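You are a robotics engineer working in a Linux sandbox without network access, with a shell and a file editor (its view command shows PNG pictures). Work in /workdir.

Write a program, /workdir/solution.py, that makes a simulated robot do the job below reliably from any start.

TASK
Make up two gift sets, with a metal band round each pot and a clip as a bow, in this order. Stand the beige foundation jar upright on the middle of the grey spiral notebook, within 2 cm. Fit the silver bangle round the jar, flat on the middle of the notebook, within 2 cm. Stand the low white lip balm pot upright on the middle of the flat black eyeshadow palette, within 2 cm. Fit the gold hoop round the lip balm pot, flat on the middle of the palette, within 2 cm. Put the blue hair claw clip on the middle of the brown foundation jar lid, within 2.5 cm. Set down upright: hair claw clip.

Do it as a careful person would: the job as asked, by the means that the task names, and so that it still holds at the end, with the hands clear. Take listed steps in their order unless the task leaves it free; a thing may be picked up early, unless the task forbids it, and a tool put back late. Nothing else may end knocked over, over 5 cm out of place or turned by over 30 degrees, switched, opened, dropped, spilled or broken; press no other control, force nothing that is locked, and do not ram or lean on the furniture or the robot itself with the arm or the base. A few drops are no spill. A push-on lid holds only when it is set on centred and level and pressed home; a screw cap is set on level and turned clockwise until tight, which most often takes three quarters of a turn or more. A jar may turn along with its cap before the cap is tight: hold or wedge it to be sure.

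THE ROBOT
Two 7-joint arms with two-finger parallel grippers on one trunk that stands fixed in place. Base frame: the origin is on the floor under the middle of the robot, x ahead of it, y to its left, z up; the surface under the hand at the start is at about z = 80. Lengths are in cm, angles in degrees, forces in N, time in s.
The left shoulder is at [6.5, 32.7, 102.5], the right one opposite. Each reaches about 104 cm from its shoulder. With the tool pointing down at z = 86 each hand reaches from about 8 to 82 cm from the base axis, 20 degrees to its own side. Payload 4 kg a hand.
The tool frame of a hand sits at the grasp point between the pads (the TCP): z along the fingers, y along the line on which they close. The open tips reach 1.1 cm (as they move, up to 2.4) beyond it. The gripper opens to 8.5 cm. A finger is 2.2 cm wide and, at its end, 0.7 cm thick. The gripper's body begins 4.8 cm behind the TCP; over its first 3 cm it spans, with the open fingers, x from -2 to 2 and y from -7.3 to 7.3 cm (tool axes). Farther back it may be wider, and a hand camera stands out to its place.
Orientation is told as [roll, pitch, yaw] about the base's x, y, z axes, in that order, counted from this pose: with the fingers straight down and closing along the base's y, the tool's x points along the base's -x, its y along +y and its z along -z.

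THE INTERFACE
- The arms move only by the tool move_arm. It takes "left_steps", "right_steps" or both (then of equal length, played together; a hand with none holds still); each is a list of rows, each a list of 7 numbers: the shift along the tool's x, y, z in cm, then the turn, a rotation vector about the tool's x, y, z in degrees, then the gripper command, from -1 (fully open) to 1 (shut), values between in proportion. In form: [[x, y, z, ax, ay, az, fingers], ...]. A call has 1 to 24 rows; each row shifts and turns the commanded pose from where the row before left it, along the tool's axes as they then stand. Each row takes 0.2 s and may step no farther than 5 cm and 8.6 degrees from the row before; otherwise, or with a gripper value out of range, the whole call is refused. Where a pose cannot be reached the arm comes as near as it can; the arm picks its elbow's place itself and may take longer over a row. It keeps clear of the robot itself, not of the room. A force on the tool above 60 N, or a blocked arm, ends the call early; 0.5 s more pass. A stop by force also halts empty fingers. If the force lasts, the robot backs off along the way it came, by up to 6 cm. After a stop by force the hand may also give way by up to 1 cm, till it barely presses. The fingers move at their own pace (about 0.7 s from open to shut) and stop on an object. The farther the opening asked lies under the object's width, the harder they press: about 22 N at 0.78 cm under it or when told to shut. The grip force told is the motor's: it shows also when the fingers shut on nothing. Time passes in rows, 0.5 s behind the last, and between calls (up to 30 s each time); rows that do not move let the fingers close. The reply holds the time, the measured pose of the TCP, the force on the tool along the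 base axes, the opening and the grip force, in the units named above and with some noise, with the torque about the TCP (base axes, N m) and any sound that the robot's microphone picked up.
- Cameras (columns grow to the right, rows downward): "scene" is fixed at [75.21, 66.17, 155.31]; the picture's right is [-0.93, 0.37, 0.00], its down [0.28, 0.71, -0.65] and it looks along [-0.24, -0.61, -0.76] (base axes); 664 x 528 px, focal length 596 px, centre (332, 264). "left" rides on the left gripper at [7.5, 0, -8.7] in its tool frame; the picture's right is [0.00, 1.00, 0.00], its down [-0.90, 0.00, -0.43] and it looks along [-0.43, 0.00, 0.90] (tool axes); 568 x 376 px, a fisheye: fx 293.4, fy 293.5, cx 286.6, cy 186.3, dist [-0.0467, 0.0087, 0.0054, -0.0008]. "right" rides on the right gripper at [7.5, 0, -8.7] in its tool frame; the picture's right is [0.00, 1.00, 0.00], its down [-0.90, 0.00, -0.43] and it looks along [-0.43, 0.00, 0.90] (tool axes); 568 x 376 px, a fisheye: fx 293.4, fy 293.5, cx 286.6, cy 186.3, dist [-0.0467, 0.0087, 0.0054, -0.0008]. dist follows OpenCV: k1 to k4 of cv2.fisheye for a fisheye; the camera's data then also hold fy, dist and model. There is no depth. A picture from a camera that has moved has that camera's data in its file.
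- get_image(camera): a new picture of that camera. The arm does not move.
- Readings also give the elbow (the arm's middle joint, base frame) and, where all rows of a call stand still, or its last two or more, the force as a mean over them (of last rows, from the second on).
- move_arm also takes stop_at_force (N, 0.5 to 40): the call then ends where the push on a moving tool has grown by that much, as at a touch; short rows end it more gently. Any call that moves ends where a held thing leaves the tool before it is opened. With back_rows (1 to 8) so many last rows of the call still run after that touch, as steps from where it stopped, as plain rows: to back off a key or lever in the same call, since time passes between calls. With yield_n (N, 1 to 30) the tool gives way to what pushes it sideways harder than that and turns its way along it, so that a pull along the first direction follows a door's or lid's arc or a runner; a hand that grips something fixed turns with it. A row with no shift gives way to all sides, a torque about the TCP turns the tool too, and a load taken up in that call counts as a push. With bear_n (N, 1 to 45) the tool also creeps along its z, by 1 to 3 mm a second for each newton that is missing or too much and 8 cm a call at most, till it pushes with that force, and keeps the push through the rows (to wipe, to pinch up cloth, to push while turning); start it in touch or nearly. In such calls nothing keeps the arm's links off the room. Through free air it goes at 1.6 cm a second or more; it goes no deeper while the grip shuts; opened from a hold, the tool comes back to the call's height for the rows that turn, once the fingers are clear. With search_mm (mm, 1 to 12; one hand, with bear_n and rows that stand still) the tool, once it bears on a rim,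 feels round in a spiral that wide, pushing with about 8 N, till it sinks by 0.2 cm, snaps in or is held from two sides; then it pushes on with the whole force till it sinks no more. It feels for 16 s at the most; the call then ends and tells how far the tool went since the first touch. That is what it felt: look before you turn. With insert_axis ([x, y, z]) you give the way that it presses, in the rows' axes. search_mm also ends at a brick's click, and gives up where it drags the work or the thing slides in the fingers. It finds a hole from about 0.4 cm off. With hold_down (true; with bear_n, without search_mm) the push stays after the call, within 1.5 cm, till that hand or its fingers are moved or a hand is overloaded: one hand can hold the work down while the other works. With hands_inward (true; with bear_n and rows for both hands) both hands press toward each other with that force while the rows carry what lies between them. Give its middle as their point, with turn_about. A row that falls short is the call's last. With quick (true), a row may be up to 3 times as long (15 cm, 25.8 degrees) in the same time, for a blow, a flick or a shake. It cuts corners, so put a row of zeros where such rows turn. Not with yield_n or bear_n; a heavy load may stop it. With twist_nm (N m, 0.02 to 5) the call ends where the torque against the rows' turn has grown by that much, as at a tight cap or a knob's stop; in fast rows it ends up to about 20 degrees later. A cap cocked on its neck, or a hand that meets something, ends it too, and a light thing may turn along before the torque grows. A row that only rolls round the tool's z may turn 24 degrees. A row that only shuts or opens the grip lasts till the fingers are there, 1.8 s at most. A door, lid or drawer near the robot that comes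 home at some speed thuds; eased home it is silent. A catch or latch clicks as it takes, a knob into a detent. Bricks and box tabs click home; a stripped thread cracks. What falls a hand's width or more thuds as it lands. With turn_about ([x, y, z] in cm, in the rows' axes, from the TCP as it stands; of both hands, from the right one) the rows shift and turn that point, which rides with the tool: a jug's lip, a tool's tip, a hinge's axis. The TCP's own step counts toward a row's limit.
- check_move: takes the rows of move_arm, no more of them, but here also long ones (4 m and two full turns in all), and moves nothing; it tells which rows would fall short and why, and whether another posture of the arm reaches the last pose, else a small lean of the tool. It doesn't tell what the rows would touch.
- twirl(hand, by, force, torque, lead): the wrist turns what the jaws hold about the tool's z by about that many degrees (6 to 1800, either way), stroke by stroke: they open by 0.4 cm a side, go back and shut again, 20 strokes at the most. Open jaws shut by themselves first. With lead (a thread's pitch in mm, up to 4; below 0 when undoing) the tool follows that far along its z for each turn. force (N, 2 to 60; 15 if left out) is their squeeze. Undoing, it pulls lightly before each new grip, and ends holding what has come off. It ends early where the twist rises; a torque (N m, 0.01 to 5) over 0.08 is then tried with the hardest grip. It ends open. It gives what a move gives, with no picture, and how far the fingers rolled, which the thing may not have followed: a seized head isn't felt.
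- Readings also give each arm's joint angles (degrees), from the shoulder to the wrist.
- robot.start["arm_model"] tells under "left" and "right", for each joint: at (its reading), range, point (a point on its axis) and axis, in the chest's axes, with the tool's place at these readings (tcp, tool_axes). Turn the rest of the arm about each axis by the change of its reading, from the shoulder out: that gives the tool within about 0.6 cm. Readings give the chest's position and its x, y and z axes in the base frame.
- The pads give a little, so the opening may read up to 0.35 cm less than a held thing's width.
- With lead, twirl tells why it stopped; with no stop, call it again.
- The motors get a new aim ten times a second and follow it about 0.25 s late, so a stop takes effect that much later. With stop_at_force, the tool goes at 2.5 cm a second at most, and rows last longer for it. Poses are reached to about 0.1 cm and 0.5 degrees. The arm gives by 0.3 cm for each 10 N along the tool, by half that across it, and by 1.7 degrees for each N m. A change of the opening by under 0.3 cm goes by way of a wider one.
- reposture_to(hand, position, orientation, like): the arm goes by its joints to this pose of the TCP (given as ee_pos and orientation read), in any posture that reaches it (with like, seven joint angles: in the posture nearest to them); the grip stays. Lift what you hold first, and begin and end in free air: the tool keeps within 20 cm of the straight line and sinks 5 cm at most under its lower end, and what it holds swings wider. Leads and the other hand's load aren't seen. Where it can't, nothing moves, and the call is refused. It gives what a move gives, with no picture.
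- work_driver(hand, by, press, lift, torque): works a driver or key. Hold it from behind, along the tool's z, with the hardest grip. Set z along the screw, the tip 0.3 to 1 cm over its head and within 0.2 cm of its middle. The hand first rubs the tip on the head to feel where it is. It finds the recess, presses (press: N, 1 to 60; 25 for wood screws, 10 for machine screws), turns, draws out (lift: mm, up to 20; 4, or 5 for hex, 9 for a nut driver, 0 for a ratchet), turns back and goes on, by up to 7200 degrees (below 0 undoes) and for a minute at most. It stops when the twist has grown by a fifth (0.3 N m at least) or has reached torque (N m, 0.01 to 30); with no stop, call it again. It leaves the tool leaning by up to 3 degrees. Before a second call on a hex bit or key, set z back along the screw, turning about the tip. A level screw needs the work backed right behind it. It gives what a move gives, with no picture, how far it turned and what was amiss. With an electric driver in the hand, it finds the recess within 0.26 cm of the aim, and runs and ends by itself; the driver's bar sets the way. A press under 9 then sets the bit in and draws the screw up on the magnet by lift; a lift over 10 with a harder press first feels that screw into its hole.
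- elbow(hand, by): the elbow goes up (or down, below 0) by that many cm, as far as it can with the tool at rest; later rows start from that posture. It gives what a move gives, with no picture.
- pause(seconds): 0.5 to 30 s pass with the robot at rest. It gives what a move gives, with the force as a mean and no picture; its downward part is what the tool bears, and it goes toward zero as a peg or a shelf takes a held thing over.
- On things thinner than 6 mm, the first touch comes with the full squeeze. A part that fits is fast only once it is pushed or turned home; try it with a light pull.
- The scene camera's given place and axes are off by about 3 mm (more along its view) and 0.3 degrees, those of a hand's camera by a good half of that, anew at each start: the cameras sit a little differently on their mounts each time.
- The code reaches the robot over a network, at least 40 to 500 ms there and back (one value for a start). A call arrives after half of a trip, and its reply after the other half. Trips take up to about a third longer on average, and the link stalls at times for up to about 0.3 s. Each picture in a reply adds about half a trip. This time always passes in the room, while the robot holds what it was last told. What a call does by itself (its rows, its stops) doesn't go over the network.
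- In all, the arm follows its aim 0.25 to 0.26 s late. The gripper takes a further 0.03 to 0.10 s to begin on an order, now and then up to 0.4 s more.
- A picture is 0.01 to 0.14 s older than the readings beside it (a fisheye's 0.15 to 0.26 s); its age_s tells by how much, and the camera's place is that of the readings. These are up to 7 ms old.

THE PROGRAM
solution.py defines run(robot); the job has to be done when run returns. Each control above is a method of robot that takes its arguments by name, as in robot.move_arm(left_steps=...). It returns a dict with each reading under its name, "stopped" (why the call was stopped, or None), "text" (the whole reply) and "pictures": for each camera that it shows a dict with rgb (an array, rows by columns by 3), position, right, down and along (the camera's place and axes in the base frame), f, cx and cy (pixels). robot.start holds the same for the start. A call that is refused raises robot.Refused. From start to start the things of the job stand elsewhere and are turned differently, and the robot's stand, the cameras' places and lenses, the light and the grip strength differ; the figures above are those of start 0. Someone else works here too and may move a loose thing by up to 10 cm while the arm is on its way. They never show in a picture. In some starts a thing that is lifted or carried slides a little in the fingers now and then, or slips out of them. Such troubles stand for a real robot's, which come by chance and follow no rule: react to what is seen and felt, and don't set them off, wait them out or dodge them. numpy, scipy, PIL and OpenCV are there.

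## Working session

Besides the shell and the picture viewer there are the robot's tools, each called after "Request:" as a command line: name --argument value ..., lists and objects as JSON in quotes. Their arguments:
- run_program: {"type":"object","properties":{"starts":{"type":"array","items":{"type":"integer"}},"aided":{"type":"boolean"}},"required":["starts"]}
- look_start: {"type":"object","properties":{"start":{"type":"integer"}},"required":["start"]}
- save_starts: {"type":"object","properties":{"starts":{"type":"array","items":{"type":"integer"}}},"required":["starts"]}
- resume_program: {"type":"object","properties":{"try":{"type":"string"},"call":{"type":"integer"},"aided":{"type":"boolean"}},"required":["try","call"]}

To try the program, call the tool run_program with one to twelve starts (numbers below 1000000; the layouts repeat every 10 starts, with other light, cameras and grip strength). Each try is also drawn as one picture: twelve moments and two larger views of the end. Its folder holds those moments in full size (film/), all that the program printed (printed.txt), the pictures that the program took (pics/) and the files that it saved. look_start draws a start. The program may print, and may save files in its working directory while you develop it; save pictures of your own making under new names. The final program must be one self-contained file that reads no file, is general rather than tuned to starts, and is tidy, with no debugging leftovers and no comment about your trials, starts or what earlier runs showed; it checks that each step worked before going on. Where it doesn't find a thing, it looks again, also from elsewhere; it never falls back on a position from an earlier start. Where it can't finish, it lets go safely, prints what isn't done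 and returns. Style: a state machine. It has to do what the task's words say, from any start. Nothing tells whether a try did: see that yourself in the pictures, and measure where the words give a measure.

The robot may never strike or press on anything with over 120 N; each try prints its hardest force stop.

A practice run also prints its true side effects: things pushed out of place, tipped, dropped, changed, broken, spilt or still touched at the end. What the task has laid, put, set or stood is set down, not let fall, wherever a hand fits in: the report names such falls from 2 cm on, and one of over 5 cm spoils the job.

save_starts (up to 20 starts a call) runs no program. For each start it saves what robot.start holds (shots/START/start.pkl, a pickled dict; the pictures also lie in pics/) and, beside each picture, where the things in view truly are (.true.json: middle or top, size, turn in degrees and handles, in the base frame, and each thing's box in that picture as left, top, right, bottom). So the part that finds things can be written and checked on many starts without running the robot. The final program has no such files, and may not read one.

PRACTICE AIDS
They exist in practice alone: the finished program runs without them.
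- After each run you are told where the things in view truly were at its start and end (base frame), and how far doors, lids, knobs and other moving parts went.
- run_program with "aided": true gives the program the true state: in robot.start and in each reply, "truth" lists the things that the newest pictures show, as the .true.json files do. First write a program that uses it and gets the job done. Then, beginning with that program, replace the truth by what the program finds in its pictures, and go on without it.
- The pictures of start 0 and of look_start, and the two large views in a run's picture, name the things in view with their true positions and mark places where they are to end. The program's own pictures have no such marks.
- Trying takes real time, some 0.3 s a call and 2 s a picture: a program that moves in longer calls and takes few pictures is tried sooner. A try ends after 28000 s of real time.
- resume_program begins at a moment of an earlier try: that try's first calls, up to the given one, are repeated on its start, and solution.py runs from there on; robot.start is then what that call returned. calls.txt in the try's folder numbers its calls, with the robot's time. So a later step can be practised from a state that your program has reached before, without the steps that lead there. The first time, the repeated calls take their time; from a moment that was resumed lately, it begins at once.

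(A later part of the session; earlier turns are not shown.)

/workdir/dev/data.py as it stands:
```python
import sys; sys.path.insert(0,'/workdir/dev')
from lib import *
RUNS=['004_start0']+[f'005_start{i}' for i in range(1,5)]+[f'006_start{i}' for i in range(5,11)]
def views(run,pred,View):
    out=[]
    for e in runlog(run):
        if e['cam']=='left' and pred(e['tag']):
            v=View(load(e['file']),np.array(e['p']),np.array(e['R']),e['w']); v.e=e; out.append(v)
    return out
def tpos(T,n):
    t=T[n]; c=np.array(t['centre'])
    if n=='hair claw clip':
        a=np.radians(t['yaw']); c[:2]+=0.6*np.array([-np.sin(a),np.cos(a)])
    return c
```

```bash
cd /workdir/dev; cat src/d_job.py; cat src/z_tail.py
```

```text
# ---------------------------------------------------------------------------- the arm

FINGERS_DOWN = np.diag([-1.0, 1.0, -1.0])
HOME = Stance(np.array([42.0, 30.0, 108.0]), 0.0, 35.0)
HOME_JOINTS = [0, 10, 0, 90, 0, 60, 0]
RIGHT_REST = np.array([28.0, -28.0, 108.0])

# foot: the thing's foot in the tool frame; tilt: of the hand when the thing is level;
# yaw: the thing's, from the hand's heading; width: the fingers' opening on it.
Hold = namedtuple('Hold', 'thing foot tilt yaw width')


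class Setback(Exception):
    """Something did not go as planned."""


class Arm:
    """One arm: turns poses into rows and keeps the newest readings."""

    def __init__(self, robot, side):
        self.robot, self.side = robot, side
        self.readings = robot.start
        self.opening = WIDEST
        self.aim = self.pose

    def read(self, name):
        return self.readings[f'{self.side}_{name}']

    @property
    def pose(self):
        turn = Rotation.from_euler('xyz', self.read('orientation'), degrees=True)
        return np.array(self.read('ee_pos')), turn.as_matrix() @ FINGERS_DOWN

    @property
    def stance(self):
        position, axes = self.pose
        heading = bearing(np.cross(UP, axes[:, 1]))
        return Stance(position, heading, np.degrees(np.arctan2(axes[2, 0], -axes[2, 2])))

    def row(self, shift=(0, 0, 0), turn=(0, 0, 0)):
        return [float(value) for value in (*shift, *turn, 1 - 2 * self.opening / WIDEST)]

    def send(self, rows, **options):
        """Plays rows; returns why they were stopped, if they were."""
        for first in range(0, len(rows), 24):
            steps = {f'{self.side}_steps': rows[first:first + 24]}
            self.readings = self.robot.move_arm(**steps, **options)
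            if self.readings['stopped']:
                break
        if self.readings['stopped'] or np.linalg.norm(self.pose[0] - self.aim[0]) > 0.8:
            self.aim = self.pose
        return self.readings['stopped']

    def play(self, poses, pace, **options):
        """Goes through (position, axes) poses by at most pace cm a row."""
        rows = []
        for position, axes in poses:
            shift, current = position - self.aim[0], self.aim[1]
            turn = Rotation.from_matrix(current.T @ axes).as_rotvec(degrees=True)
            count = int(np.ceil(max(np.linalg.norm(shift) / pace, np.linalg.norm(turn) / 8.2, 1)))
            for _ in range(count):
                rows.append(self.row(current.T @ shift / count, turn / count))
                current = current @ Rotation.from_rotvec(turn / count, degrees=True).as_matrix()
            self.aim = position, axes
        return self.send(rows, **options)

    def go(self, *stances, pace=3.5):
        """Goes through stances in free air."""
        stopped = self.play([(stance.position, stance.axes) for stance in stances], pace)
        if stopped:
            raise Setback(stopped)

    def rise(self, by):
        self.go(self.stance.moved(by * UP), pace=1.2)

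    def lower(self, z, pace):
        """Goes straight down to a height; tells whether a touch ended that sooner."""
        stopped = self.play([(at_height(self.aim[0], z), self.aim[1])], pace, stop_at_force=3)
        if stopped and 'left the tool' in stopped:
            raise Setback(stopped)
        return bool(stopped)

    def set_fingers(self, opening):
        if opening != self.opening:
            self.opening = opening
            self.send([self.row()])

    def swing_to(self, stance, joints):
        angles = Rotation.from_matrix(stance.axes @ FINGERS_DOWN).as_euler('xyz', degrees=True)
        self.readings = self.robot.reposture_to(hand=self.side, position=stance.position.tolist(),
                                                orientation=angles.tolist(), like=joints)
        self.aim = self.pose

    def keep_elbow_up(self):
        if abs(self.read('joint angles')[2]) > 25:
            try:
                self.readings = self.robot.elbow(hand=self.side, by=30)
            except self.robot.Refused:
                pass

    def settle(self):
        self.readings = self.robot.pause(seconds=0.5)

    def picture(self, cast=None):
        """A picture of the hand's camera; the hand rests first, since pictures come late."""
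        self.settle()
        picture = self.robot.get_image(camera=self.side)['pictures'][self.side]
        return View(picture, self.stance, self.read('width'), cast)


# ---------------------------------------------------------------------------- the job

class State(Enum):
    PREPARE = auto()
    SURVEY = auto()
    CHOOSE = auto()
    FIND = auto()
    APPROACH = auto()
    GRIP = auto()
    CARRY = auto()
    PUT = auto()
    CHECK = auto()
    RECOVER = auto()
    LAY_DOWN = auto()
    LEAVE = auto()
    END = auto()


class Job:
    """The state machine. Each state is the method of its name and returns the next state."""

    MOST_TRIES = 8
    MOST_SETBACKS = 25

    def __init__(self, robot):
        self.robot = robot
        self.arm = Arm(robot, 'left')
        self.camera_offset, self.colour_cast = np.zeros(3), None
        self.table = self.world = self.step = self.stance = self.hold = None
        self.views = []
        self.tries = Counter()
        self.missing = set()
        self.setbacks = self.put_tries = 0

    def run(self):
        state = State.PREPARE
        while state is not State.END:
            try:
                state = getattr(self, state.name.lower())()
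            except (Setback, self.robot.Refused) as setback:
                print(f'Setback in {state.name}: {setback}')
                self.setbacks += 1
                if state is State.LEAVE:
                    break
                going_on = self.world and self.setbacks < self.MOST_SETBACKS
                state = State.RECOVER if going_on else State.LEAVE
        undone = [step for step in STEPS if not self.done(step)]
        for step in undone:
            print(f'Not done: {step.words}.')
        if not undone:
            print('Both gift sets are made up.')

    def done(self, step):
        return bool(self.world) and step.thing not in self.missing and self.world.done(step)

    # -- moving and looking

    def travel(self, goal):
        """Takes the hand, and what it holds, to a stance by a free way."""
        start, body, load = self.arm.stance, hand_points(self.arm.read('width')), None
        if self.hold:
            load = self.hold.thing
            body = np.vstack([body, (self.load_hull() - start.position) @ start.axes])
        way = self.world.route(start, goal, body, load)
        if way[0].position[2] > start.position[2] + 0.5:
            self.arm.go(way[0], pace=2.0)
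        if way[-1].position[2] > goal.position[2] + 0.5:
            self.arm.go(*way)
            self.arm.go(goal, pace=2.0)
        else:
            self.arm.go(*way[:-1], goal)
        self.check_hold()
        self.arm.keep_elbow_up()

    def look(self):
        view = self.arm.picture(self.colour_cast)
        view.correct(self.camera_offset)
        return view

    def glance(self, point, earlier=(), height=24):
        """Looks down on a point from a place that the earlier views did not have."""
        self.travel(self.world.viewpoint(point, height, self.arm.opening, self.arm.stance.heading,
                                         [view.origin for view in earlier]))
        view = self.look()
        self.world.carve(view)
        return view

    def sweep_stances(self):
        """Stances along the table's front edge, as far as the arm reaches, from left to right."""
        stances = []
        for along in np.arange(13, (self.table.high - self.table.low)[0] + 13, 12):
            position = self.table.point(along, -2) + 23 * UP
            stance = min((Stance(position, self.table.heading + 5, tilt) for tilt in (35, 30, 42)),
                         key=Stance.strain)
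            if stance.strain() < 2:
                stances.append(stance)
        return stances[::-1]

    def look_over_back(self):
        depth = (self.table.high - self.table.low)[1]
        return [self.glance(self.table.point(along, 0.7 * depth), height=30) for along in (16, 32)]

    def search_table(self, things, views):
        """Looks for things all over the part of the table that the views cover."""
        centre = np.mean([view.origin for view in views], 0) + 12 * toward(self.table.heading)
        for thing in things:
            if self.world.search(thing, views, centre, 42):
                self.missing.discard(thing)
            else:
                self.missing.add(thing)

    def seek(self, thing):
        """Finds a thing afresh: from up to three sides where it last was, then everywhere."""
        self.views = []
        if thing in self.world.places:
            for _ in range(3):
                self.views.append(self.glance(self.world.places[thing].foot, self.views))
                if self.world.track(thing, self.views):
                    self.missing.discard(thing)
                    return
        self.views = []
        for stance in self.sweep_stances():
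            self.travel(stance.moved(-2 * (self.tries[self.step] % 3) * UP))
            self.views.append(self.look())
        self.views += self.look_over_back()
        self.search_table([thing], self.views)
        if thing in self.missing:
            self.tries[self.step] += 2
            raise Setback(f'the {thing.name} is not to be seen')

    # -- holding

    def load_place(self):
        stance = self.arm.stance
        return Place(stance.placed(self.hold.foot), stance.heading + self.hold.yaw)

    def load_hull(self):
        place = self.load_place()
        return place.foot + self.hold.thing.hull(place.yaw)

    def still_held(self):
        return self.arm.read('width') > self.hold.thing.width - 0.6

    def check_hold(self):
        if self.hold and not self.still_held():
            raise Setback(f'the {self.hold.thing.name} has slipped out')

    def measure_band(self, view):
        """Corrects the hold by how the view shows the band to lie in the fingers."""
        stance, foot = self.arm.stance, self.load_place().foot
        sightings = {}
        for pitch in range(-30, 31, 10):
            plane = Stance(None, stance.heading, pitch).axes.T * [[1], [-1], [-1]]
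            sightings[pitch] = best_match(self.hold.thing, [view], foot, 0.9, 0.05, [0], axes=plane)
        pitch = max(sightings, key=lambda angle: sightings[angle].score * (1 - abs(angle) / 80))
        if sightings[pitch].score < 0.15:
            raise Setback(f'the {self.hold.thing.name} lies askew in the fingers')
        foot = stance.axes.T @ (sightings[pitch].foot - stance.position)
        self.hold = self.hold._replace(foot=foot, tilt=self.hold.tilt - pitch)

    def set_down(self, stance):
        """Lowers the load till its seat takes it and lets go; False if it meets something first."""
        thing, z = self.hold.thing, stance.position[2]
        if self.arm.lower(z + 0.9, 0.5):
            return False
        # A band is let go just above its seat, since the fingertips reach as deep as it does.
        self.arm.lower(z + 0.2 if thing.form == 'band' else z - 1.8, 0.25)
        self.check_hold()
        place = self.load_place()
        self.arm.set_fingers(thing.grip.opening)
        seat = stance.placed(self.hold.foot)[2]
        self.world.note(thing, place._replace(foot=at_height(place.foot, seat)))
        self.hold = None
        self.arm.rise(3)
        return True

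    # -- states

    def prepare(self):
        right = Arm(self.robot, 'right')
        right.play([(RIGHT_REST, right.aim[1])], 4.0)
        self.arm.swing_to(HOME, HOME_JOINTS)
        self.views = [self.arm.picture()]
        self.table = Table(self.views)
        return State.SURVEY

    def survey(self):
        for stance in self.sweep_stances():
            self.arm.go(stance)
            self.views.append(self.arm.picture())
        self.camera_offset = camera_offset(self.views)
        self.colour_cast = np.median([view.cast for view in self.views], 0)
        for view in self.views:
            view.correct(self.camera_offset)
        self.table = Table(self.views)
        self.world = World(self.table)
        for view in self.views:
            self.world.carve(view)
        self.search_table([NOTEBOOK, PALETTE], self.views)
        self.views += self.look_over_back()
        self.search_table([thing for thing in THINGS if thing not in self.world.places], self.views)
        return State.CHOOSE

    def choose(self):
        for step in STEPS:
            ready = all(self.done(other) for other in STEPS if other.thing is step.host)
            if ready and not self.done(step) and self.tries[step] < self.MOST_TRIES:
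                self.step = step
                self.tries[step] += 1
                return State.FIND
        return State.LEAVE

    def find(self):
        thing, host = self.step.thing, self.step.host
        if host in self.missing or host not in self.world.places:
            self.seek(host)
        self.arm.set_fingers(thing.grip.opening)
        self.seek(thing)
        if thing.form == 'band':
            place = self.world.places[thing]
            clasp = clasp_direction(thing, self.views[-1:], place.foot)
            self.world.note(thing, place._replace(yaw=clasp))
        return State.CHOOSE if self.done(self.step) else State.APPROACH

    def approach(self):
        thing = self.step.thing
        stance, cost = self.world.grasp(thing)
        if cost > 12:
            raise Setback(f'the hand has no room to grip the {thing.name}')
        before = self.world.places[thing]
        self.travel(stance.moved(max(3, thing.height - thing.grip.gap + 1.5) * UP))
        if thing.height > 3 and self.arm.lower(stance.position[2] + 3, 0.5):
            raise Setback(f'the fingers met something above the {thing.name}')
        if not self.world.confirm(thing, [self.look()]):
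            raise Setback(f'the {thing.name} is no longer where it was')
        place = self.world.places[thing]
        if np.linalg.norm(place.foot - before.foot) > 0.6:
            raise Setback(f'the {thing.name} has moved')
        heading = stance.heading + (place.yaw - before.yaw) / 2
        self.stance = grasp_stance(thing, place.foot, heading, stance.tilt)
        return State.GRIP

    def grip(self):
        thing, z = self.step.thing, self.stance.position[2]
        place = self.world.places[thing]
        self.arm.go(self.stance.moved((1.5 if thing.form == 'band' else 3) * UP), pace=1.0)
        self.arm.lower(z - 0.5 if thing.form == 'band' else z, 0.5)
        if self.arm.stance.position[2] > z + 0.6:
            raise Setback(f'the fingers met something beside the {thing.name}')
        self.arm.set_fingers(thing.width - (1.5 if thing.form == 'band' else 1.0))
        width, stance = self.arm.read('width'), self.arm.stance
        if abs(width - thing.width) > 0.5:
            raise Setback(f'the fingers missed the {thing.name}')
        if thing.form == 'band' and width > thing.width - 0.11 and self.tries[self.step] < 3:
            # The fingers sit on two corners of the wire, where it can twist out.
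            self.arm.set_fingers(thing.grip.opening)
            self.arm.rise(1.5)
            self.tries[self.step] += 1
            self.stance = grasp_stance(thing, place.foot, stance.heading + 15, self.stance.tilt)
            return State.GRIP
        foot = stance.axes.T @ (place.foot - stance.position) * [1, 0, 1]
        self.hold = Hold(thing, foot, self.stance.tilt, place.yaw - stance.heading, width)
        self.put_tries = 0
        del self.world.places[thing]
        self.arm.rise(1.5)
        self.check_hold()
        return State.CARRY

    def put_stance(self, heading=None):
        """The stance that sets the load on the middle of its host, and the height to come from."""
        thing, host, seat = self.step[:3]
        foot = at_height(self.world.top(host), self.world.top(seat)[2])
        if heading is None:
            stance = self.world.setting(self.hold, foot, self.arm.stance.heading, [host])
        else:
            stance = Stance.bringing(self.hold.foot, foot, heading, self.hold.tilt)
        return stance, self.world.top(host)[2] - foot[2] + 1.3

    def carry(self):
        thing, host = self.step.thing, self.step.host
        self.put_tries += 1
        if self.put_tries > 4:
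            raise Setback(f'the {thing.name} does not go into its place')
        stance, above = self.put_stance()
        # A clip would hide its host from the camera, so the hand first stops short of it.
        short = 4.5 if thing.form == 'clip' else 0
        self.travel(stance.moved(above * UP - short * toward(stance.heading)))
        view, before = self.look(), self.world.places[host].foot
        self.check_hold()
        if thing.form == 'band':
            self.measure_band(view)
        else:
            view = view.without([self.load_hull()])
        if not self.world.confirm(host, [view]) and host.form == 'pot':
            self.missing.add(host)
            raise Setback(f'the {host.name} is no longer where it was')
        if apart(self.world.places[host].foot, before) > 1 or self.hold.tilt != stance.tilt:
            return State.CARRY
        self.stance = stance
        return State.PUT

    def put(self):
        stance, above = self.put_stance(self.stance.heading)
        self.arm.go(stance.moved(above * UP), pace=1.0)
        if self.set_down(stance):
            return State.CHECK
        self.arm.go(stance.moved(above * UP), pace=1.0)
        return State.CARRY

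    def check(self):
        self.seek(self.step.thing)
        # The clip hides the lid that it stands on.
        if self.step.thing is not CLIP:
            for other in {self.step.host, self.step.seat}:
                self.world.track(other, self.views)
        return State.CHOOSE

    def recover(self):
        self.arm.settle()
        if self.hold and self.still_held():
            return State.LAY_DOWN
        if self.hold:
            foot = self.load_place().foot
            self.world.places[self.hold.thing] = Place(at_height(foot, TABLE))
            self.missing.add(self.hold.thing)
            self.hold = None
        else:
            self.arm.set_fingers(self.step.thing.grip.opening if self.step else WIDEST)
        self.arm.rise(np.clip(TABLE + 12 - self.arm.stance.position[2], 0, 8))
        return State.CHOOSE

    def lay_down(self):
        foot = self.world.free_spot(self.hold.thing, self.arm.stance.position)
        stance = self.world.setting(self.hold, foot, self.arm.stance.heading, [])
        self.travel(stance.moved(2.5 * UP))
        if not self.set_down(stance) and not self.set_down(self.arm.stance):
            raise Setback(f'the {self.hold.thing.name} cannot be laid down')
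        return State.CHOOSE

    def leave(self):
        if self.hold and self.still_held():
            self.arm.lower(TABLE, 0.4)
            self.arm.set_fingers(self.hold.thing.grip.opening)
        self.hold = None
        if self.world:
            self.travel(HOME)
        return State.END


def run(robot):
    Job(robot).run()


# ======================= development tracing (not part of the final program)
import json as _json, time as _time, builtins as _b, traceback as _tb
_LOG = []; _T = {}; _S = {'state': '', 'job': None}
def _tr(*a):
    open('trace.txt', 'a').write(' '.join(str(x) for x in a) + '\n')
def print(*a):
    t = ' '.join(str(x) for x in a); _tr('!!', t)
    j = _S['job']; _b.print('[%s %.0fs] ' % (j.step.thing.name.split()[-1] if j and j.step else '', j.arm.readings['t'] if j else 0) + t[:130])
def _r(x, n=2): return np.round(np.asarray(x, float), n).tolist()
def _wrap(cls, name, after):
    f = getattr(cls, name)
    def g(self, *a, **k):
        out = f(self, *a, **k); after(self, out, *a, **k); return out
    setattr(cls, name, g)
def _sent(s, out, rows, **k):
    st = s.stance; txt = [l for l in s.readings['text'].split('\n') if 'sound' in l or 'heard' in l or 'short' in l]
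    _tr('  mv', len(rows), k or '', 't', s.readings['t'], _r(st.position), 'h%.0f t%.0f' % st[1:], 'err', _r(st.position - s.aim[0]), 'q', np.round(s.read('joint angles')).astype(int).tolist(), 'F', s.read('force'), 'w', s.read('width'), s.read('grasp_force'), (out or '')[:100], txt or '')
_wrap(Arm, 'send', _sent)
def _true(th):
    t = _T.get({'hoop': 'hoop earring', 'spiral notebook': 'notebook cover'}.get(th.name, th.name))
    if not t: return None, None
    c = np.array(t['centre'])
    if th is CLIP: c[:2] += 0.6 * toward(t['yaw'] + 90)[:2]
    return c, t
def _acc(s, out, th, place, least):
    c, t = _true(th)
    _tr('  see', th.name, 'OK' if out else 'no', '%.2f' % place.score, _r(place.foot), 'yaw %.0f' % place.yaw, '' if c is None else 'err %s tilt %s yaw %s z %s' % (_r((place.foot - c)[:2]), t.get('tilt'), t.get('yaw'), t.get('foot_top_z')))
_wrap(World, 'accept', _acc)
_wrap(World, 'grasp', lambda s, out, th: _tr('  grasp', th.name, _r(out[0].position), 'h%.0f t%.0f' % out[0][1:], 'cost %.2f' % out[1], 'yaw %.0f' % s.places[th].yaw))
_wrap(Job, 'measure_band', lambda s, out, v: _tr('  band', _r(s.hold.foot), 'tilt', s.hold.tilt, 'true', (lambda c, t: '' if c is None else (_r(s.arm.stance.axes.T @ (c - s.hold.thing.height / 2 * UP - s.arm.stance.position)), t['tilt']))(*_true(s.hold.thing))))
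def _state(name):
    f = getattr(Job, name)
    def g(self):
        _S['state'] = name; _S['job'] = self; t = _time.process_time()
        _tr('==', name.upper(), self.step.thing.name if self.step else '', 't', self.arm.readings['t'], 'cpu %.0f' % t)
        return f(self)
    setattr(Job, name, g)
for _s in State:
    if _s is not State.END: _state(_s.name.lower())
class _Robot:
    def __init__(s, r): s._r = r
    def __getattr__(s, n): return getattr(s._r, n)
    def get_image(s, camera):
        out = s._r.get_image(camera=camera); j = _S['job']; seen = out.get('truth', [])
        for t in seen:
            if t['name'] == 'hair claw clip' and t['size'][0] < 4: continue
            _T[t['name']] = t
        p, R = j.arm.pose; h = j.hold
        _LOG.append(dict(tag=_S['state'] + (' ' + j.step.thing.name if j.step else ''), cam=camera, seen=seen, truth=dict(_T), p=p.tolist(), R=R.tolist(), w=j.arm.read('width'), off=_r(j.camera_offset, 3),
                         places={k.name: [_r(v.foot), float(v.yaw)] for k, v in j.world.places.items()} if j.world else {}, hold=h and [h.thing.name, _r(h.foot), float(h.tilt), float(h.yaw)]))
        _json.dump(_LOG, open('log.json', 'w')); _tr('  pic', len(_LOG) - 1)
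        return out
def run(robot):
    job = Job(_Robot(robot))
    try: job.run()
    finally:
        if job.world: np.save('heights.npy', job.world.heights().astype(np.float16))
        _tr('END', job.arm.readings['t'], _time.process_time())
```

```bash
cd /workdir; ls runs | tail -30; cat dev/t12.py; cat dev/h.py; cat dev/pics.py
```

```text
002_start0
003_start2
004_start0
005_start1
005_start2
005_start3
005_start4
006_start10
006_start5
006_start6
006_start7
006_start8
006_start9
007_start8
007_start9
008_start8
008_start9
009_start2
009_start3
010_start0
011_start21
011_start22
011_start23
011_start24
011_start25
011_start26
011_start27
011_start28
011_start29
from h import *
import pickle,os
def world_full(r):
    f='/tmp/wf_%s.pkl'%r
    L,V,W,mk=world_of(r); T=L[7]['truth']
    for th in THINGS:
        c=at_height(true_xy(T,th),80); W.note(th,locate(th,V,c,1.5))
    for th in (BANGLE,HOOP): W.places[th]=W.places[th]._replace(yaw=T[tname(th)]['yaw'])
    return W
ax=np.array([[-1,1,0],[-1,-1,0],[0,0,2**.5]])/2**.5
ims=[]
for r in sys.argv[1:]:
    W=world_full(r); c=W.table.point(32,16); P=lattice(c,(22,34),0.08,ax); hh=W.heights()[cell(P)]
    im=np.ascontiguousarray(cv2.applyColorMap(np.clip(np.sqrt((hh-80)/14)*255,0,255).astype(np.uint8),cv2.COLORMAP_TURBO)[...,::-1]); im[W.table.inset(P)<0]//=2
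    px=lambda p:(int((p-c)@ax[1]/0.08+P.shape[1]/2),int((p-c)@ax[0]/0.08+P.shape[0]/2))
    for k,step in enumerate(STEPS):
        th,host,seat=step[:3]; pl=W.places[th]; t0=time.time()
        st,cost=W.grasp(th,W.top(host)); hold=Hold(th,st.axes.T@(pl.foot-st.position),st.tilt,pl.yaw-st.heading,th.width)
        del W.places[th]; foot=at_height(W.top(host),W.top(seat)[2]); above=W.top(host)[2]-foot[2]+(1.2 if th.form=='pot' else 2.2)
        entry=(5.5 if th is CLIP else 0,above); goal=W.setting(hold,foot,entry,bearing(foot-pl.foot) if th is CLIP else st.heading,[host])
        start=st.moved(1.2*UP); body=np.vstack([hand_points(th.width),(pl.foot+th.hull(pl.yaw)-st.position)@st.axes])
        g=goal.backed(*entry)
        way=W.route(start,g,body,th); F=np.array([s.placed(hold.foot) for s in way])
        for f,s in zip(F,way): cv2.circle(im,px(f),2+int(f[2]-81),[(255,255,255),(200,200,200),(255,0,255),(255,255,0),(0,255,255)][k],1)
        print(r[-2:],th.name[:12],'h%.0f t%.0f c%.1f -> h%.0f'%(st.heading,st.tilt,cost,goal.heading),'strain %.1f'%g.strain(),'min inset %.1f h%.0f'%(W.table.inset(F).min(),way[W.table.inset(F).argmin()].heading),'z',''.join('%x'%min(15,int(round(z-80))) for z in F[:,2]),'%.1fs'%(time.time()-t0))
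        W.note(th,Place(foot,goal.heading+hold.yaw))
    ims.append(im)
Image.fromarray(np.vstack([np.hstack(ims[k:k+2]) for k in range(0,len(ims),2)])).save('/workdir/v/a.png')
import sys,time; sys.path.insert(0,'/workdir/dev')
from lib import load, runlog, Image, json, glob, pickle
from data import RUNS, tpos
from sol import *
import sol
NAMES={'hoop':'hoop earring'}
def tname(th): return NAMES.get(th.name,th.name)
def stance_of(p,R):
    R=np.array(R); return Stance(np.array(p),bearing(np.cross(UP,R[:,1])),np.degrees(np.arctan2(R[2,0],-R[2,2])))
def view_of(e,cast=None):
    v=View(load(e['file']),stance_of(e['p'],e['R']),e["w"],cast); v.e=e; return v
def true_xy(T,th):
    if th is NOTEBOOK and 'notebook cover' in T: return np.array(T['notebook cover']['centre'])
    return tpos(T,tname(th))
def show(H,marks=(),scale=3):
    im=cv2.applyColorMap(np.clip(np.sqrt(np.maximum(H-80,0)/45)*255,0,255).astype(np.uint8),cv2.COLORMAP_TURBO)[...,::-1]
    im=np.ascontiguousarray(cv2.resize(im,None,fx=scale,fy=scale,interpolation=cv2.INTER_NEAREST))
    for P,col in marks:
        for q in np.atleast_2d(P):
            i,j=((q[:2]-GRID[0,0,:2])/CELL+0.5)*scale; cv2.circle(im,(int(j),int(i)),0,col,-1)
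    return im[::-1,::-1][40*scale:205*scale,65*scale:255*scale]
def survey(run):
    log=[e for e in runlog(run) if e['cam']=='left']
    V=[view_of(e) for e in log if e['tag']=='home' or e['tag'].startswith('survey')]
    t0=Table(V[:1]); off=camera_offset(V[:6])
    for v in V: v.correct(off)
    t=Table(V[:6]); W=World(t)
    for v in V: W.carve(v)
    return log,V,t0,t,W,off
def world_of(run):
    """Replays the survey of a run of the real program."""
    L=runlog(run); n=[i for i,e in enumerate(L) if e['tag'] in('prepare','survey')]
    V=[view_of(L[i]) for i in n[:-2]]; cast=np.median([v.cast for v in V],0); off=np.array(L[n[-1]]['off'])
    def mk(i):
        v=view_of(L[i],cast); v.correct(off); return v
    for v in V: v.correct(off)
    t=Table(V); W=World(t); V+=[mk(i) for i in n[-2:]]
    for v in V: W.carve(v)
    return L,V,W,mk
import sys; sys.path.insert(0,'/workdir/dev')
from lib import *
import subprocess
r=sys.argv[1]; L=runlog(r); idx=[int(a) for a in sys.argv[2:]]
for i in idx: print(i,L[i]['tag'],L[i]['file'][-12:])
subprocess.run(['python','/workdir/dev/mont.py','/workdir/v/a.png','3' if len(idx)>4 else '2',*[L[i]['file'] for i in idx]])
```

View /workdir/dev/v/a.png

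```text
The path /workdir/dev/v/a.png does not exist. Please provide a valid path.
```

View /workdir/start0/pics/000_scene.png

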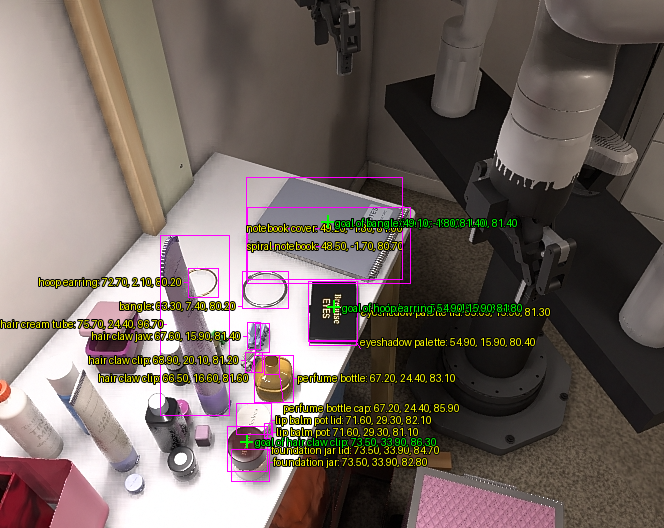

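View /workdir/v/a.png

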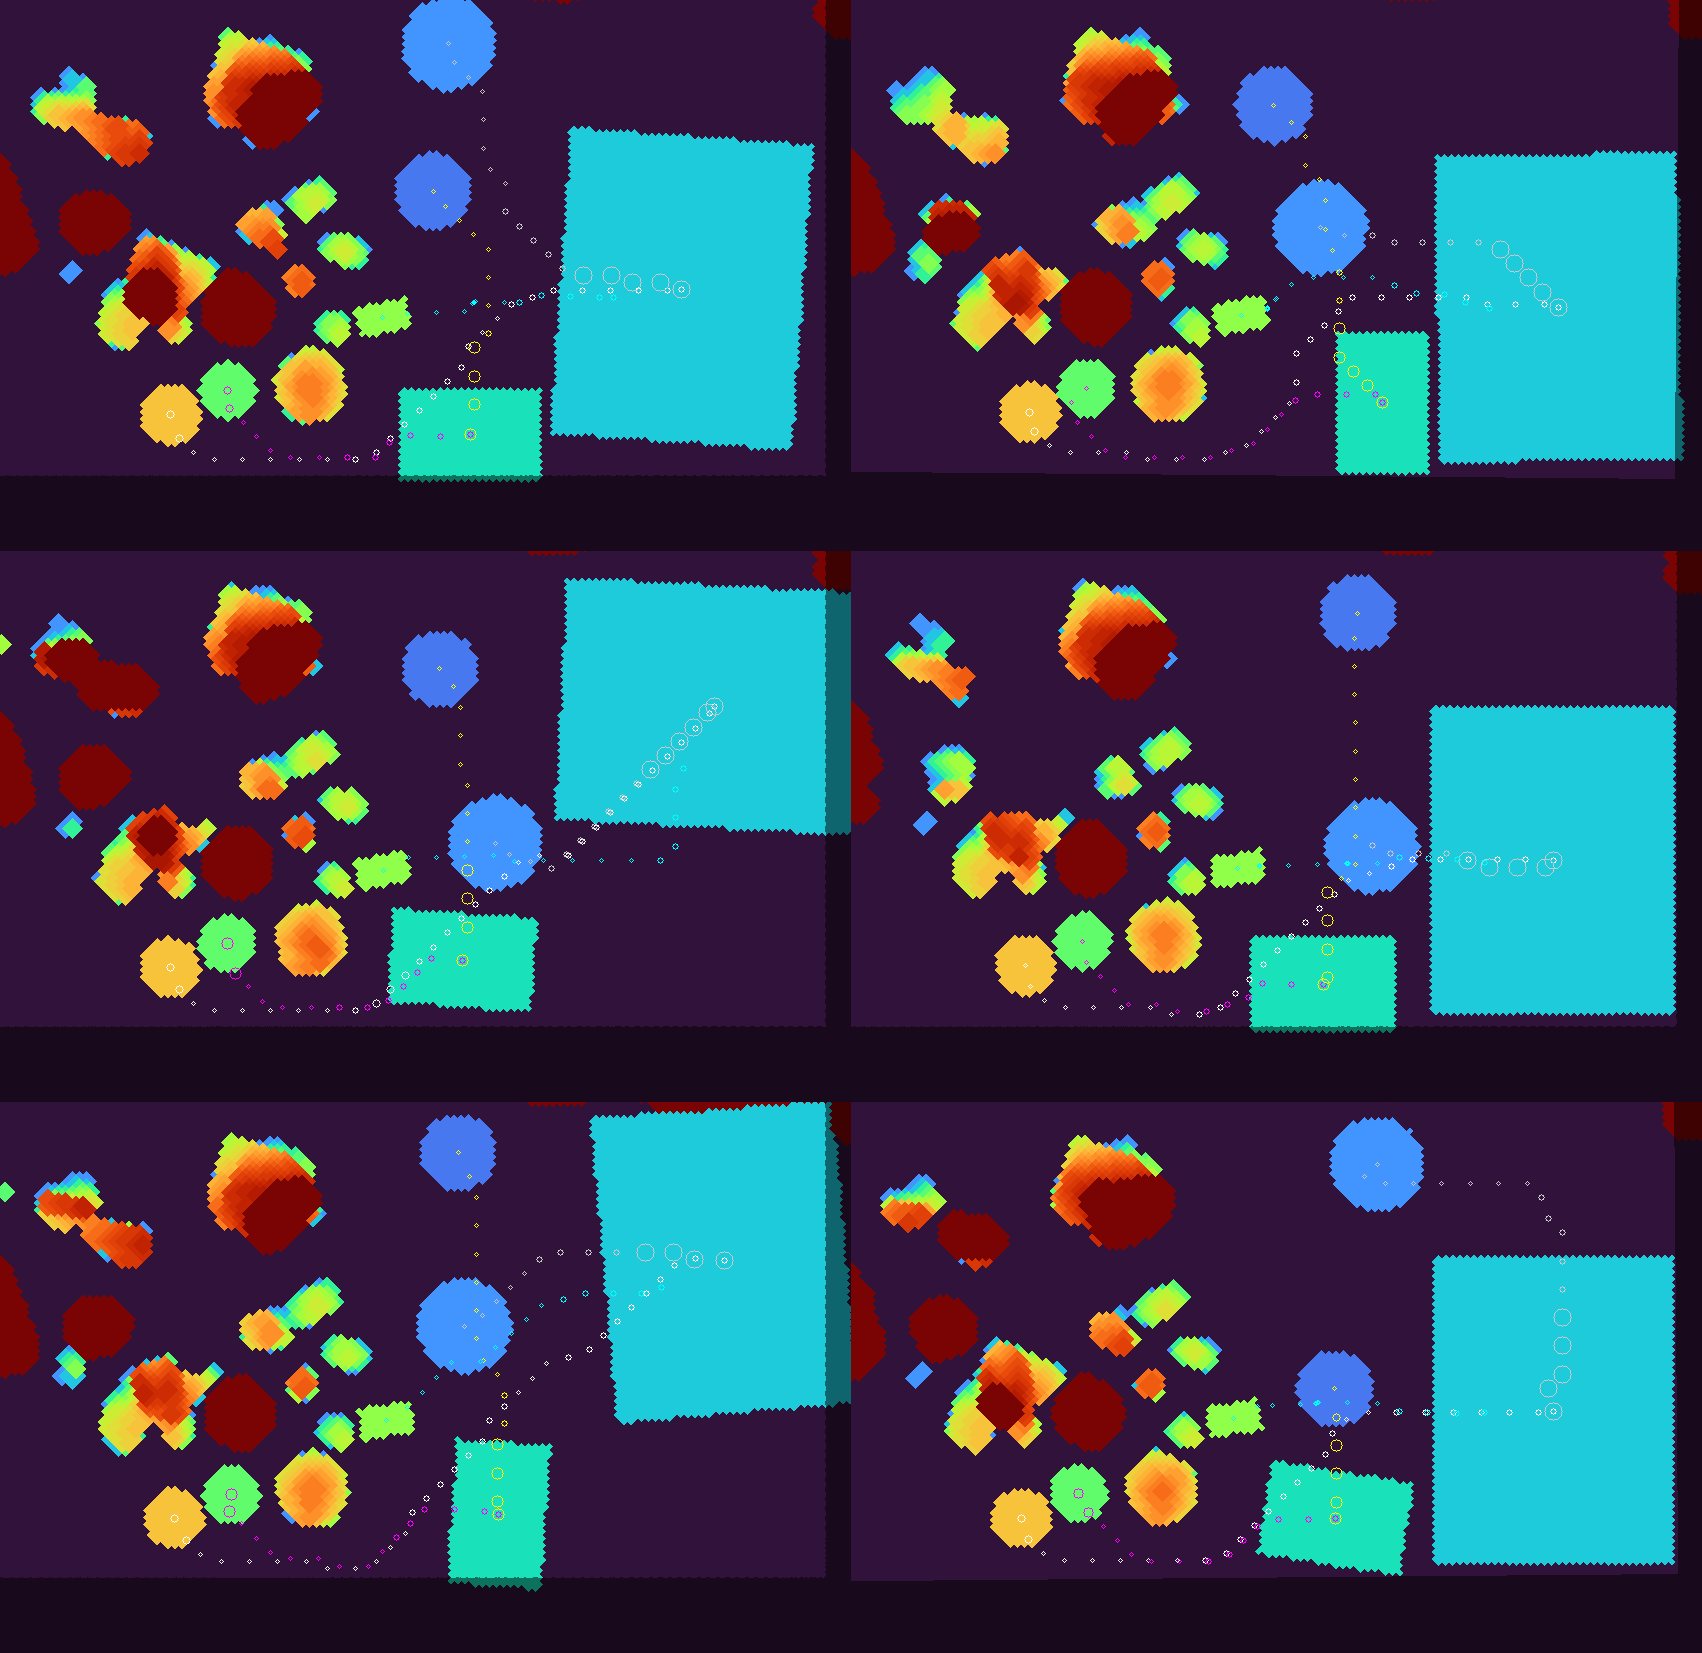

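```bash
cd /workdir; grep -n "" runs/011_start25/trace.txt | sed -n 20,70p | cut -c1-230; echo ------; grep -n "GRIP hair" runs/011_start27/trace.txt
```

```text
20:  pic 7
21:  see bangle OK 0.51 [60.44, 7.64, 80.0] yaw 0 err [-0.16, 0.24] tilt 0 yaw 61.0 z [80.0, 80.5]
22:  see hoop OK 0.49 [74.44, -4.71, 80.0] yaw 0 err [-0.16, 0.19] tilt 0 yaw -166.0 z [80.0, 80.3]
23:  see foundation jar OK 0.47 [73.29, 33.94, 80.0] yaw 0 err [-0.21, 0.04] tilt 0 yaw -120.0 z [80.0, 85.6]
24:  see hair claw clip OK 0.72 [66.76, 16.51, 80.0] yaw 54 err [-0.23, 0.25] tilt 0 yaw -125.0 z [80.0, 83.2]
25:  see lip balm pot OK 0.47 [71.39, 29.34, 80.0] yaw 0 err [-0.21, 0.04] tilt 0 yaw -125.0 z [80.0, 82.2]
26:== CHOOSE  t 44.8 cpu 25
27:== FIND foundation jar t 44.8 cpu 25
28:  mv 1  t 61.2 [71.22, 6.7, 98.58] h-38 t30 err [0.05, -0.09, -0.14] q [7, 40, -20, 70, 5, 43, 16] F [-0.5, 0.4, -0.6] w 6.02 0.1  
29:  mv 15  t 66.3 [69.64, 37.26, 92.6] h-44 t30 err [0.06, -0.25, -0.12] q [-36, 46, -38, 78, 2, 45, 55] F [-0.1, -0.2, 0.4] w 6.02 0.1  
30:  pic 8
31:  see foundation jar OK 0.42 [73.34, 34.04, 80.0] yaw 0 err [-0.16, 0.14] tilt 0 yaw -120.0 z [80.0, 85.6]
32:== APPROACH foundation jar t 69.5 cpu 26
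33:  grasp foundation jar [73.32, 34.16, 84.2] h-80 t32 cost 0.26 yaw 0
34:  mv 6  t 74.0 [73.5, 34.1, 89.86] h-80 t32 err [0.18, -0.06, -0.04] q [-20, 61, -15, 43, -19, 79, 96] F [0.2, 0.7, 0.1] w 6.02 0.0  
35:  mv 6 {'stop_at_force': 3} t 75.9 [73.39, 34.01, 87.23] h-80 t32 err [0.07, -0.15, 0.03] q [-20, 62, -15, 46, -19, 75, 98] F [0.6, -0.4, -0.3] w 6.02 0.0  
36:  pic 9
37:  see foundation jar OK 0.63 [73.49, 33.99, 80.0] yaw 0 err [-0.01, 0.09] tilt 0 yaw -120.0 z [80.0, 85.6]
38:== GRIP foundation jar t 77.1 cpu 27
39:  mv 1  t 78.5 [73.51, 33.99, 87.25] h-80 t32 err [0.04, -0.12, 0.05] q [-20, 62, -15, 45, -19, 76, 98] F [0.8, 0.5, 0.3] w 6.02 0.0  
40:  mv 6 {'stop_at_force': 3} t 80.4 [73.56, 34.0, 84.21] h-80 t32 err [0.09, -0.11, 0.01] q [-20, 64, -15, 47, -19, 73, 99] F [-0.1, 0.3, 0.6] w 6.02 0.1  
41:  mv 1  t 81.7 [73.56, 34.0, 84.26] h-80 t32 err [0.09, -0.11, 0.06] q [-20, 64, -15, 47, -19, 72, 99] F [-0.4, 0.4, 1.1] w 4.68 35.5  
42:  mv 2  t 82.7 [73.56, 33.85, 85.81] h-80 t32 err [0.0, -0.15, 0.05] q [-20, 63, -15, 46, -19, 74, 98] F [-1.1, 0.3, -1.1] w 4.68 35.9  
43:== CARRY foundation jar t 82.7 cpu 27
44:  mv 2  t 84.4 [73.64, 33.75, 88.22] h-80 t32 err [0.08, -0.1, 0.16] q [-20, 62, -15, 44, -19, 77, 97] F [0.1, 0.1, -1.0] w 4.68 35.6  
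45:  mv 20  t 87.1 [60.97, 20.95, 93.38] h-80 t32 err [0.0, 0.0, 0.0] q [-16, 39, -19, 83, -24, 56, 94] F [0.4, 0.0, -0.9] w 3.73 0.1 stopped in row 11 (left hand): the held thing left the tool; the commanded pose is now the measu
46:!! Setback in CARRY: stopped in row 11 (left hand): the held thing left the tool; the commanded pose is now the measured one
47:== RECOVER foundation jar t 87.1 cpu 28
48:  mv 1  t 89.2 [61.16, 21.21, 93.4] h-80 t32 err [0.11, 0.09, -0.02] q [-16, 39, -19, 83, -24, 57, 94] F [0.6, -0.2, -0.3] w 3.73 0.1  
49:== CHOOSE foundation jar t 89.2 cpu 28
50:== FIND foundation jar t 89.2 cpu 28
51:  mv 1  t 90.5 [61.15, 21.2, 93.4] h-80 t32 err [0.1, 0.08, -0.02] q [-16, 39, -19, 83, -24, 57, 94] F [0.2, 0.6, 0.3] w 6.05 0.1  
52:  mv 3  t 93.0 [60.89, 26.28, 92.82] h-87 t30 err [0.11, 0.02, 0.1] q [-20, 42, -19, 78, -20, 64, 101] F [0.4, -0.3, 0.0] w 6.05 0.1  
53:  pic 10
54:  see foundation jar no 0.03 [61.85, 22.47, 80.0] yaw 0 err [14.35, -6.43] tilt 149 yaw 129.0 z [3.9, 11.6]
55:  mv 6  t 97.2 [60.27, 37.09, 92.87] h-87 t30 err [0.07, -0.15, 0.15] q [-30, 44, -18, 72, -18, 72, 109] F [0.0, 0.0, 0.3] w 6.05 0.0  
56:  pic 11
57:  see foundation jar no 0.02 [62.3, 19.87, 80.0] yaw 0 err [14.8, -9.03] tilt 148 yaw 130.0 z [4.0, 11.7]
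58:  see foundation jar OK 0.35 [60.65, 11.72, 80.0] yaw 0 err [13.15, -17.18] tilt 148 yaw 130.0 z [4.0, 11.7]
59:== APPROACH foundation jar t 98.3 cpu 30
60:  grasp foundation jar [60.53, 11.68, 84.2] h15 t32 cost 0.11 yaw 0
61:  mv 17  t 106.3 [60.6, 11.72, 89.96] h15 t32 err [0.07, 0.04, 0.06] q [69, 45, 60, 101, -35, 30, -16] F [0.6, -0.4, -0.1] w 6.05 0.1  
62:  mv 6 {'stop_at_force': 3} t 111.5 [60.69, 11.76, 87.24] h15 t32 err [0.16, 0.08, 0.04] q [47, 37, 20, 101, 28, 24, -72] F [0.0, 0.4, 0.9] w 6.05 0.0  
63:  pic 12
64:  see foundation jar no 0.04 [59.55, 11.62, 80.0] yaw 0 err [12.25, -17.38] tilt 148 yaw 131.0 z [4.1, 11.8]
65:!! Setback in APPROACH: the foundation jar is no longer where it was
66:== RECOVER foundation jar t 112.7 cpu 33
67:  mv 5  t 116.8 [60.86, 11.96, 91.95] h15 t32 err [0.16, 0.21, -0.05] q [45, 32, 18, 98, 27, 30, -67] F [1.6, -0.3, 0.6] w 6.05 0.1  
68:== CHOOSE foundation jar t 116.8 cpu 33
69:== FIND foundation jar t 116.8 cpu 33
70:  mv 3  t 118.6 [55.79, 11.22, 92.75] h9 t30 err [0.22, 0.29, 0.03] q [46, 26, 16, 106, 28, 28, -65] F [0.7, 0.7, -0.4] w 6.05 0.1  
------
175:== GRIP hair claw clip t 247.1 cpu 52
213:== GRIP hair claw clip t 295.4 cpu 58
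295:== GRIP hair claw clip t 390.8 cpu 72
```

```bash
cd /workdir; sed -n 170,215p runs/011_start27/trace.txt | cut -c1-260; cat runs/011_start27/calls.txt | head -5
```

```text
  grasp hair claw clip [70.31, 19.65, 82.9] h54 t15 cost 0.29 yaw 54
  mv 7  t 244.3 [70.42, 19.54, 87.2] h54 t15 err [0.11, -0.11, -0.1] q [28, 53, 23, 58, -5, 65, -67] F [0.2, 0.7, -0.1] w 4.23 0.0  
  mv 3 {'stop_at_force': 3} t 245.8 [70.35, 19.51, 85.86] h54 t15 err [0.04, -0.14, -0.04] q [28, 54, 23, 60, -5, 63, -67] F [0.1, 0.8, -0.7] w 4.23 0.1  
  pic 25
  see hair claw clip OK 0.72 [70.55, 19.9, 80.0] yaw 54 err [-0.04, 0.04] tilt 0 yaw -125.0 z [80.0, 83.2]
== GRIP hair claw clip t 247.1 cpu 52
  mv 1  t 249.0 [70.36, 19.54, 85.88] h54 t15 err [-0.01, -0.11, -0.02] q [28, 54, 23, 60, -5, 63, -67] F [-0.3, -0.5, -0.2] w 4.23 0.1  
  mv 6 {'stop_at_force': 3} t 251.0 [70.43, 19.6, 82.85] h54 t15 err [0.06, -0.05, -0.05] q [28, 56, 23, 61, -5, 59, -68] F [0.1, 0.9, -0.6] w 4.23 0.0  
  mv 1  t 252.4 [70.45, 19.58, 82.97] h54 t15 err [0.08, -0.07, 0.07] q [28, 56, 23, 61, -5, 59, -68] F [-0.8, -0.4, -0.8] w 2.36 24.2  
  mv 2  t 253.7 [70.58, 19.5, 84.42] h54 t15 err [0.13, -0.08, -0.05] q [28, 55, 23, 60, -5, 61, -68] F [0.0, -1.0, 0.0] w 2.36 24.6  
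== CARRY hair claw clip t 253.7 cpu 52
  mv 2  t 255.3 [70.62, 19.38, 87.18] h54 t15 err [0.04, -0.12, 0.01] q [28, 54, 23, 58, -5, 65, -67] F [0.1, 0.2, -0.2] w 2.36 24.3  
  mv 14  t 259.1 [50.39, -2.47, 91.27] h56 t15 err [0.03, -0.15, -0.1] q [59, 45, 26, 69, -3, 71, -95] F [0.9, -0.5, -0.3] w 1.68 4.6  
!! Setback in CARRY: the hair claw clip has slipped out
== RECOVER hair claw clip t 259.1 cpu 53
  mv 1  t 261.5 [50.5, -2.48, 91.89] h56 t15 err [0.09, -0.04, -0.11] q [59, 44, 26, 69, -3, 72, -95] F [-0.1, -0.5, 0.3] w 1.68 5.0  
== CHOOSE hair claw clip t 261.5 cpu 53
== FIND hair claw clip t 261.5 cpu 53
  mv 1  t 262.8 [50.5, -2.52, 91.9] h56 t15 err [0.09, -0.08, -0.1] q [59, 44, 26, 68, -3, 72, -95] F [-0.8, -0.3, -0.3] w 4.21 0.0  
  mv 18  t 268.9 [48.72, 2.7, 92.73] h-68 t30 err [0.03, 0.09, 0.01] q [-8, 32, -45, 108, 7, 25, 35] F [0.2, 0.8, -0.1] w 4.21 0.2  
  pic 26
  see hair claw clip no 0.00 [49.39, -3.38, 80.0] yaw -30 err [-5.73, -8.2] tilt 92 yaw 78.0 z [81.0, 85.2]
  mv 6  t 275.6 [44.57, 12.63, 92.66] h-68 t30 err [-0.06, -0.2, -0.06] q [-20, 22, -38, 120, -24, 26, 74] F [-0.8, 0.3, -0.2] w 4.21 0.0  
  pic 27
  see hair claw clip no 0.00 [49.39, -3.38, 80.0] yaw -30 err [-5.73, -8.2] tilt 92 yaw 78.0 z [81.0, 85.2]
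  see hair claw clip OK 0.66 [56.65, 5.08, 81.1] yaw 147 err [1.53, 0.26] tilt 92 yaw 78.0 z [81.0, 85.2]
== APPROACH hair claw clip t 278.4 cpu 56
  grasp hair claw clip [56.51, 5.17, 83.92] h-33 t8 cost 19.12 yaw 147
!! Setback in APPROACH: the hand has no room to grip the hair claw clip
== RECOVER hair claw clip t 278.4 cpu 56
  mv 1  t 282.6 [44.71, 12.4, 92.52] h-68 t30 err [0.04, -0.19, -0.1] q [-10, 20, -26, 120, -34, 29, 83] F [0.7, 0.0, 0.0] w 4.21 0.1  
== CHOOSE hair claw clip t 282.6 cpu 56
== FIND hair claw clip t 282.6 cpu 56
  mv 6  t 285.2 [55.36, 9.84, 93.89] h-74 t30 err [0.15, -0.19, 0.07] q [-3, 31, -20, 97, -24, 41, 77] F [0.8, -0.3, 0.8] w 4.21 0.1  
  pic 28
  see hair claw clip OK 0.48 [56.59, 4.66, 81.1] yaw 105 err [1.47, -0.16] tilt 92 yaw 78.0 z [81.0, 85.2]
== APPROACH hair claw clip t 286.6 cpu 57
  grasp hair claw clip [56.4, 5.37, 83.96] h-75 t38 cost 11.98 yaw 105
  mv 4  t 289.3 [56.44, 5.43, 90.75] h-75 t38 err [0.04, 0.06, 0.03] q [-7, 38, -28, 100, -32, 30, 88] F [0.2, 0.6, 0.2] w 4.21 0.1  
  mv 2  t 290.6 [56.47, 5.45, 88.43] h-75 t38 err [0.07, 0.08, 0.07] q [-8, 41, -29, 101, -33, 27, 90] F [-0.4, 0.3, -0.2] w 4.21 0.0  
  mv 3 {'stop_at_force': 3} t 294.1 [56.46, 5.42, 86.95] h-75 t38 err [0.06, 0.05, -0.01] q [6, 39, -8, 102, -57, 34, 110] F [0.0, -0.5, 0.3] w 4.21 0.0  
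  pic 29
  see hair claw clip OK 0.31 [56.17, 4.36, 81.1] yaw 78 err [1.05, -0.46] tilt 92 yaw 78.0 z [81.0, 85.2]
== GRIP hair claw clip t 295.4 cpu 58
  mv 2  t 297.5 [56.13, 5.1, 86.87] h-88 t38 err [-0.02, 0.0, -0.09] q [6, 42, -6, 93, -48, 47, 113] F [-0.2, 1.4, -0.3] w 4.21 0.1  
  mv 6 {'stop_at_force': 3} t 299.6 [56.23, 5.08, 83.93] h-88 t38 err [0.08, -0.02, -0.03] q [6, 46, -7, 94, -50, 44, 116] F [-0.6, 0.7, 0.0] w 4.21 0.0  
1 2.3 s move_arm
2 9.6 s reposture_to
3 10.9 s pause
4 11.3 s get_image
5 15.1 s move_arm
```

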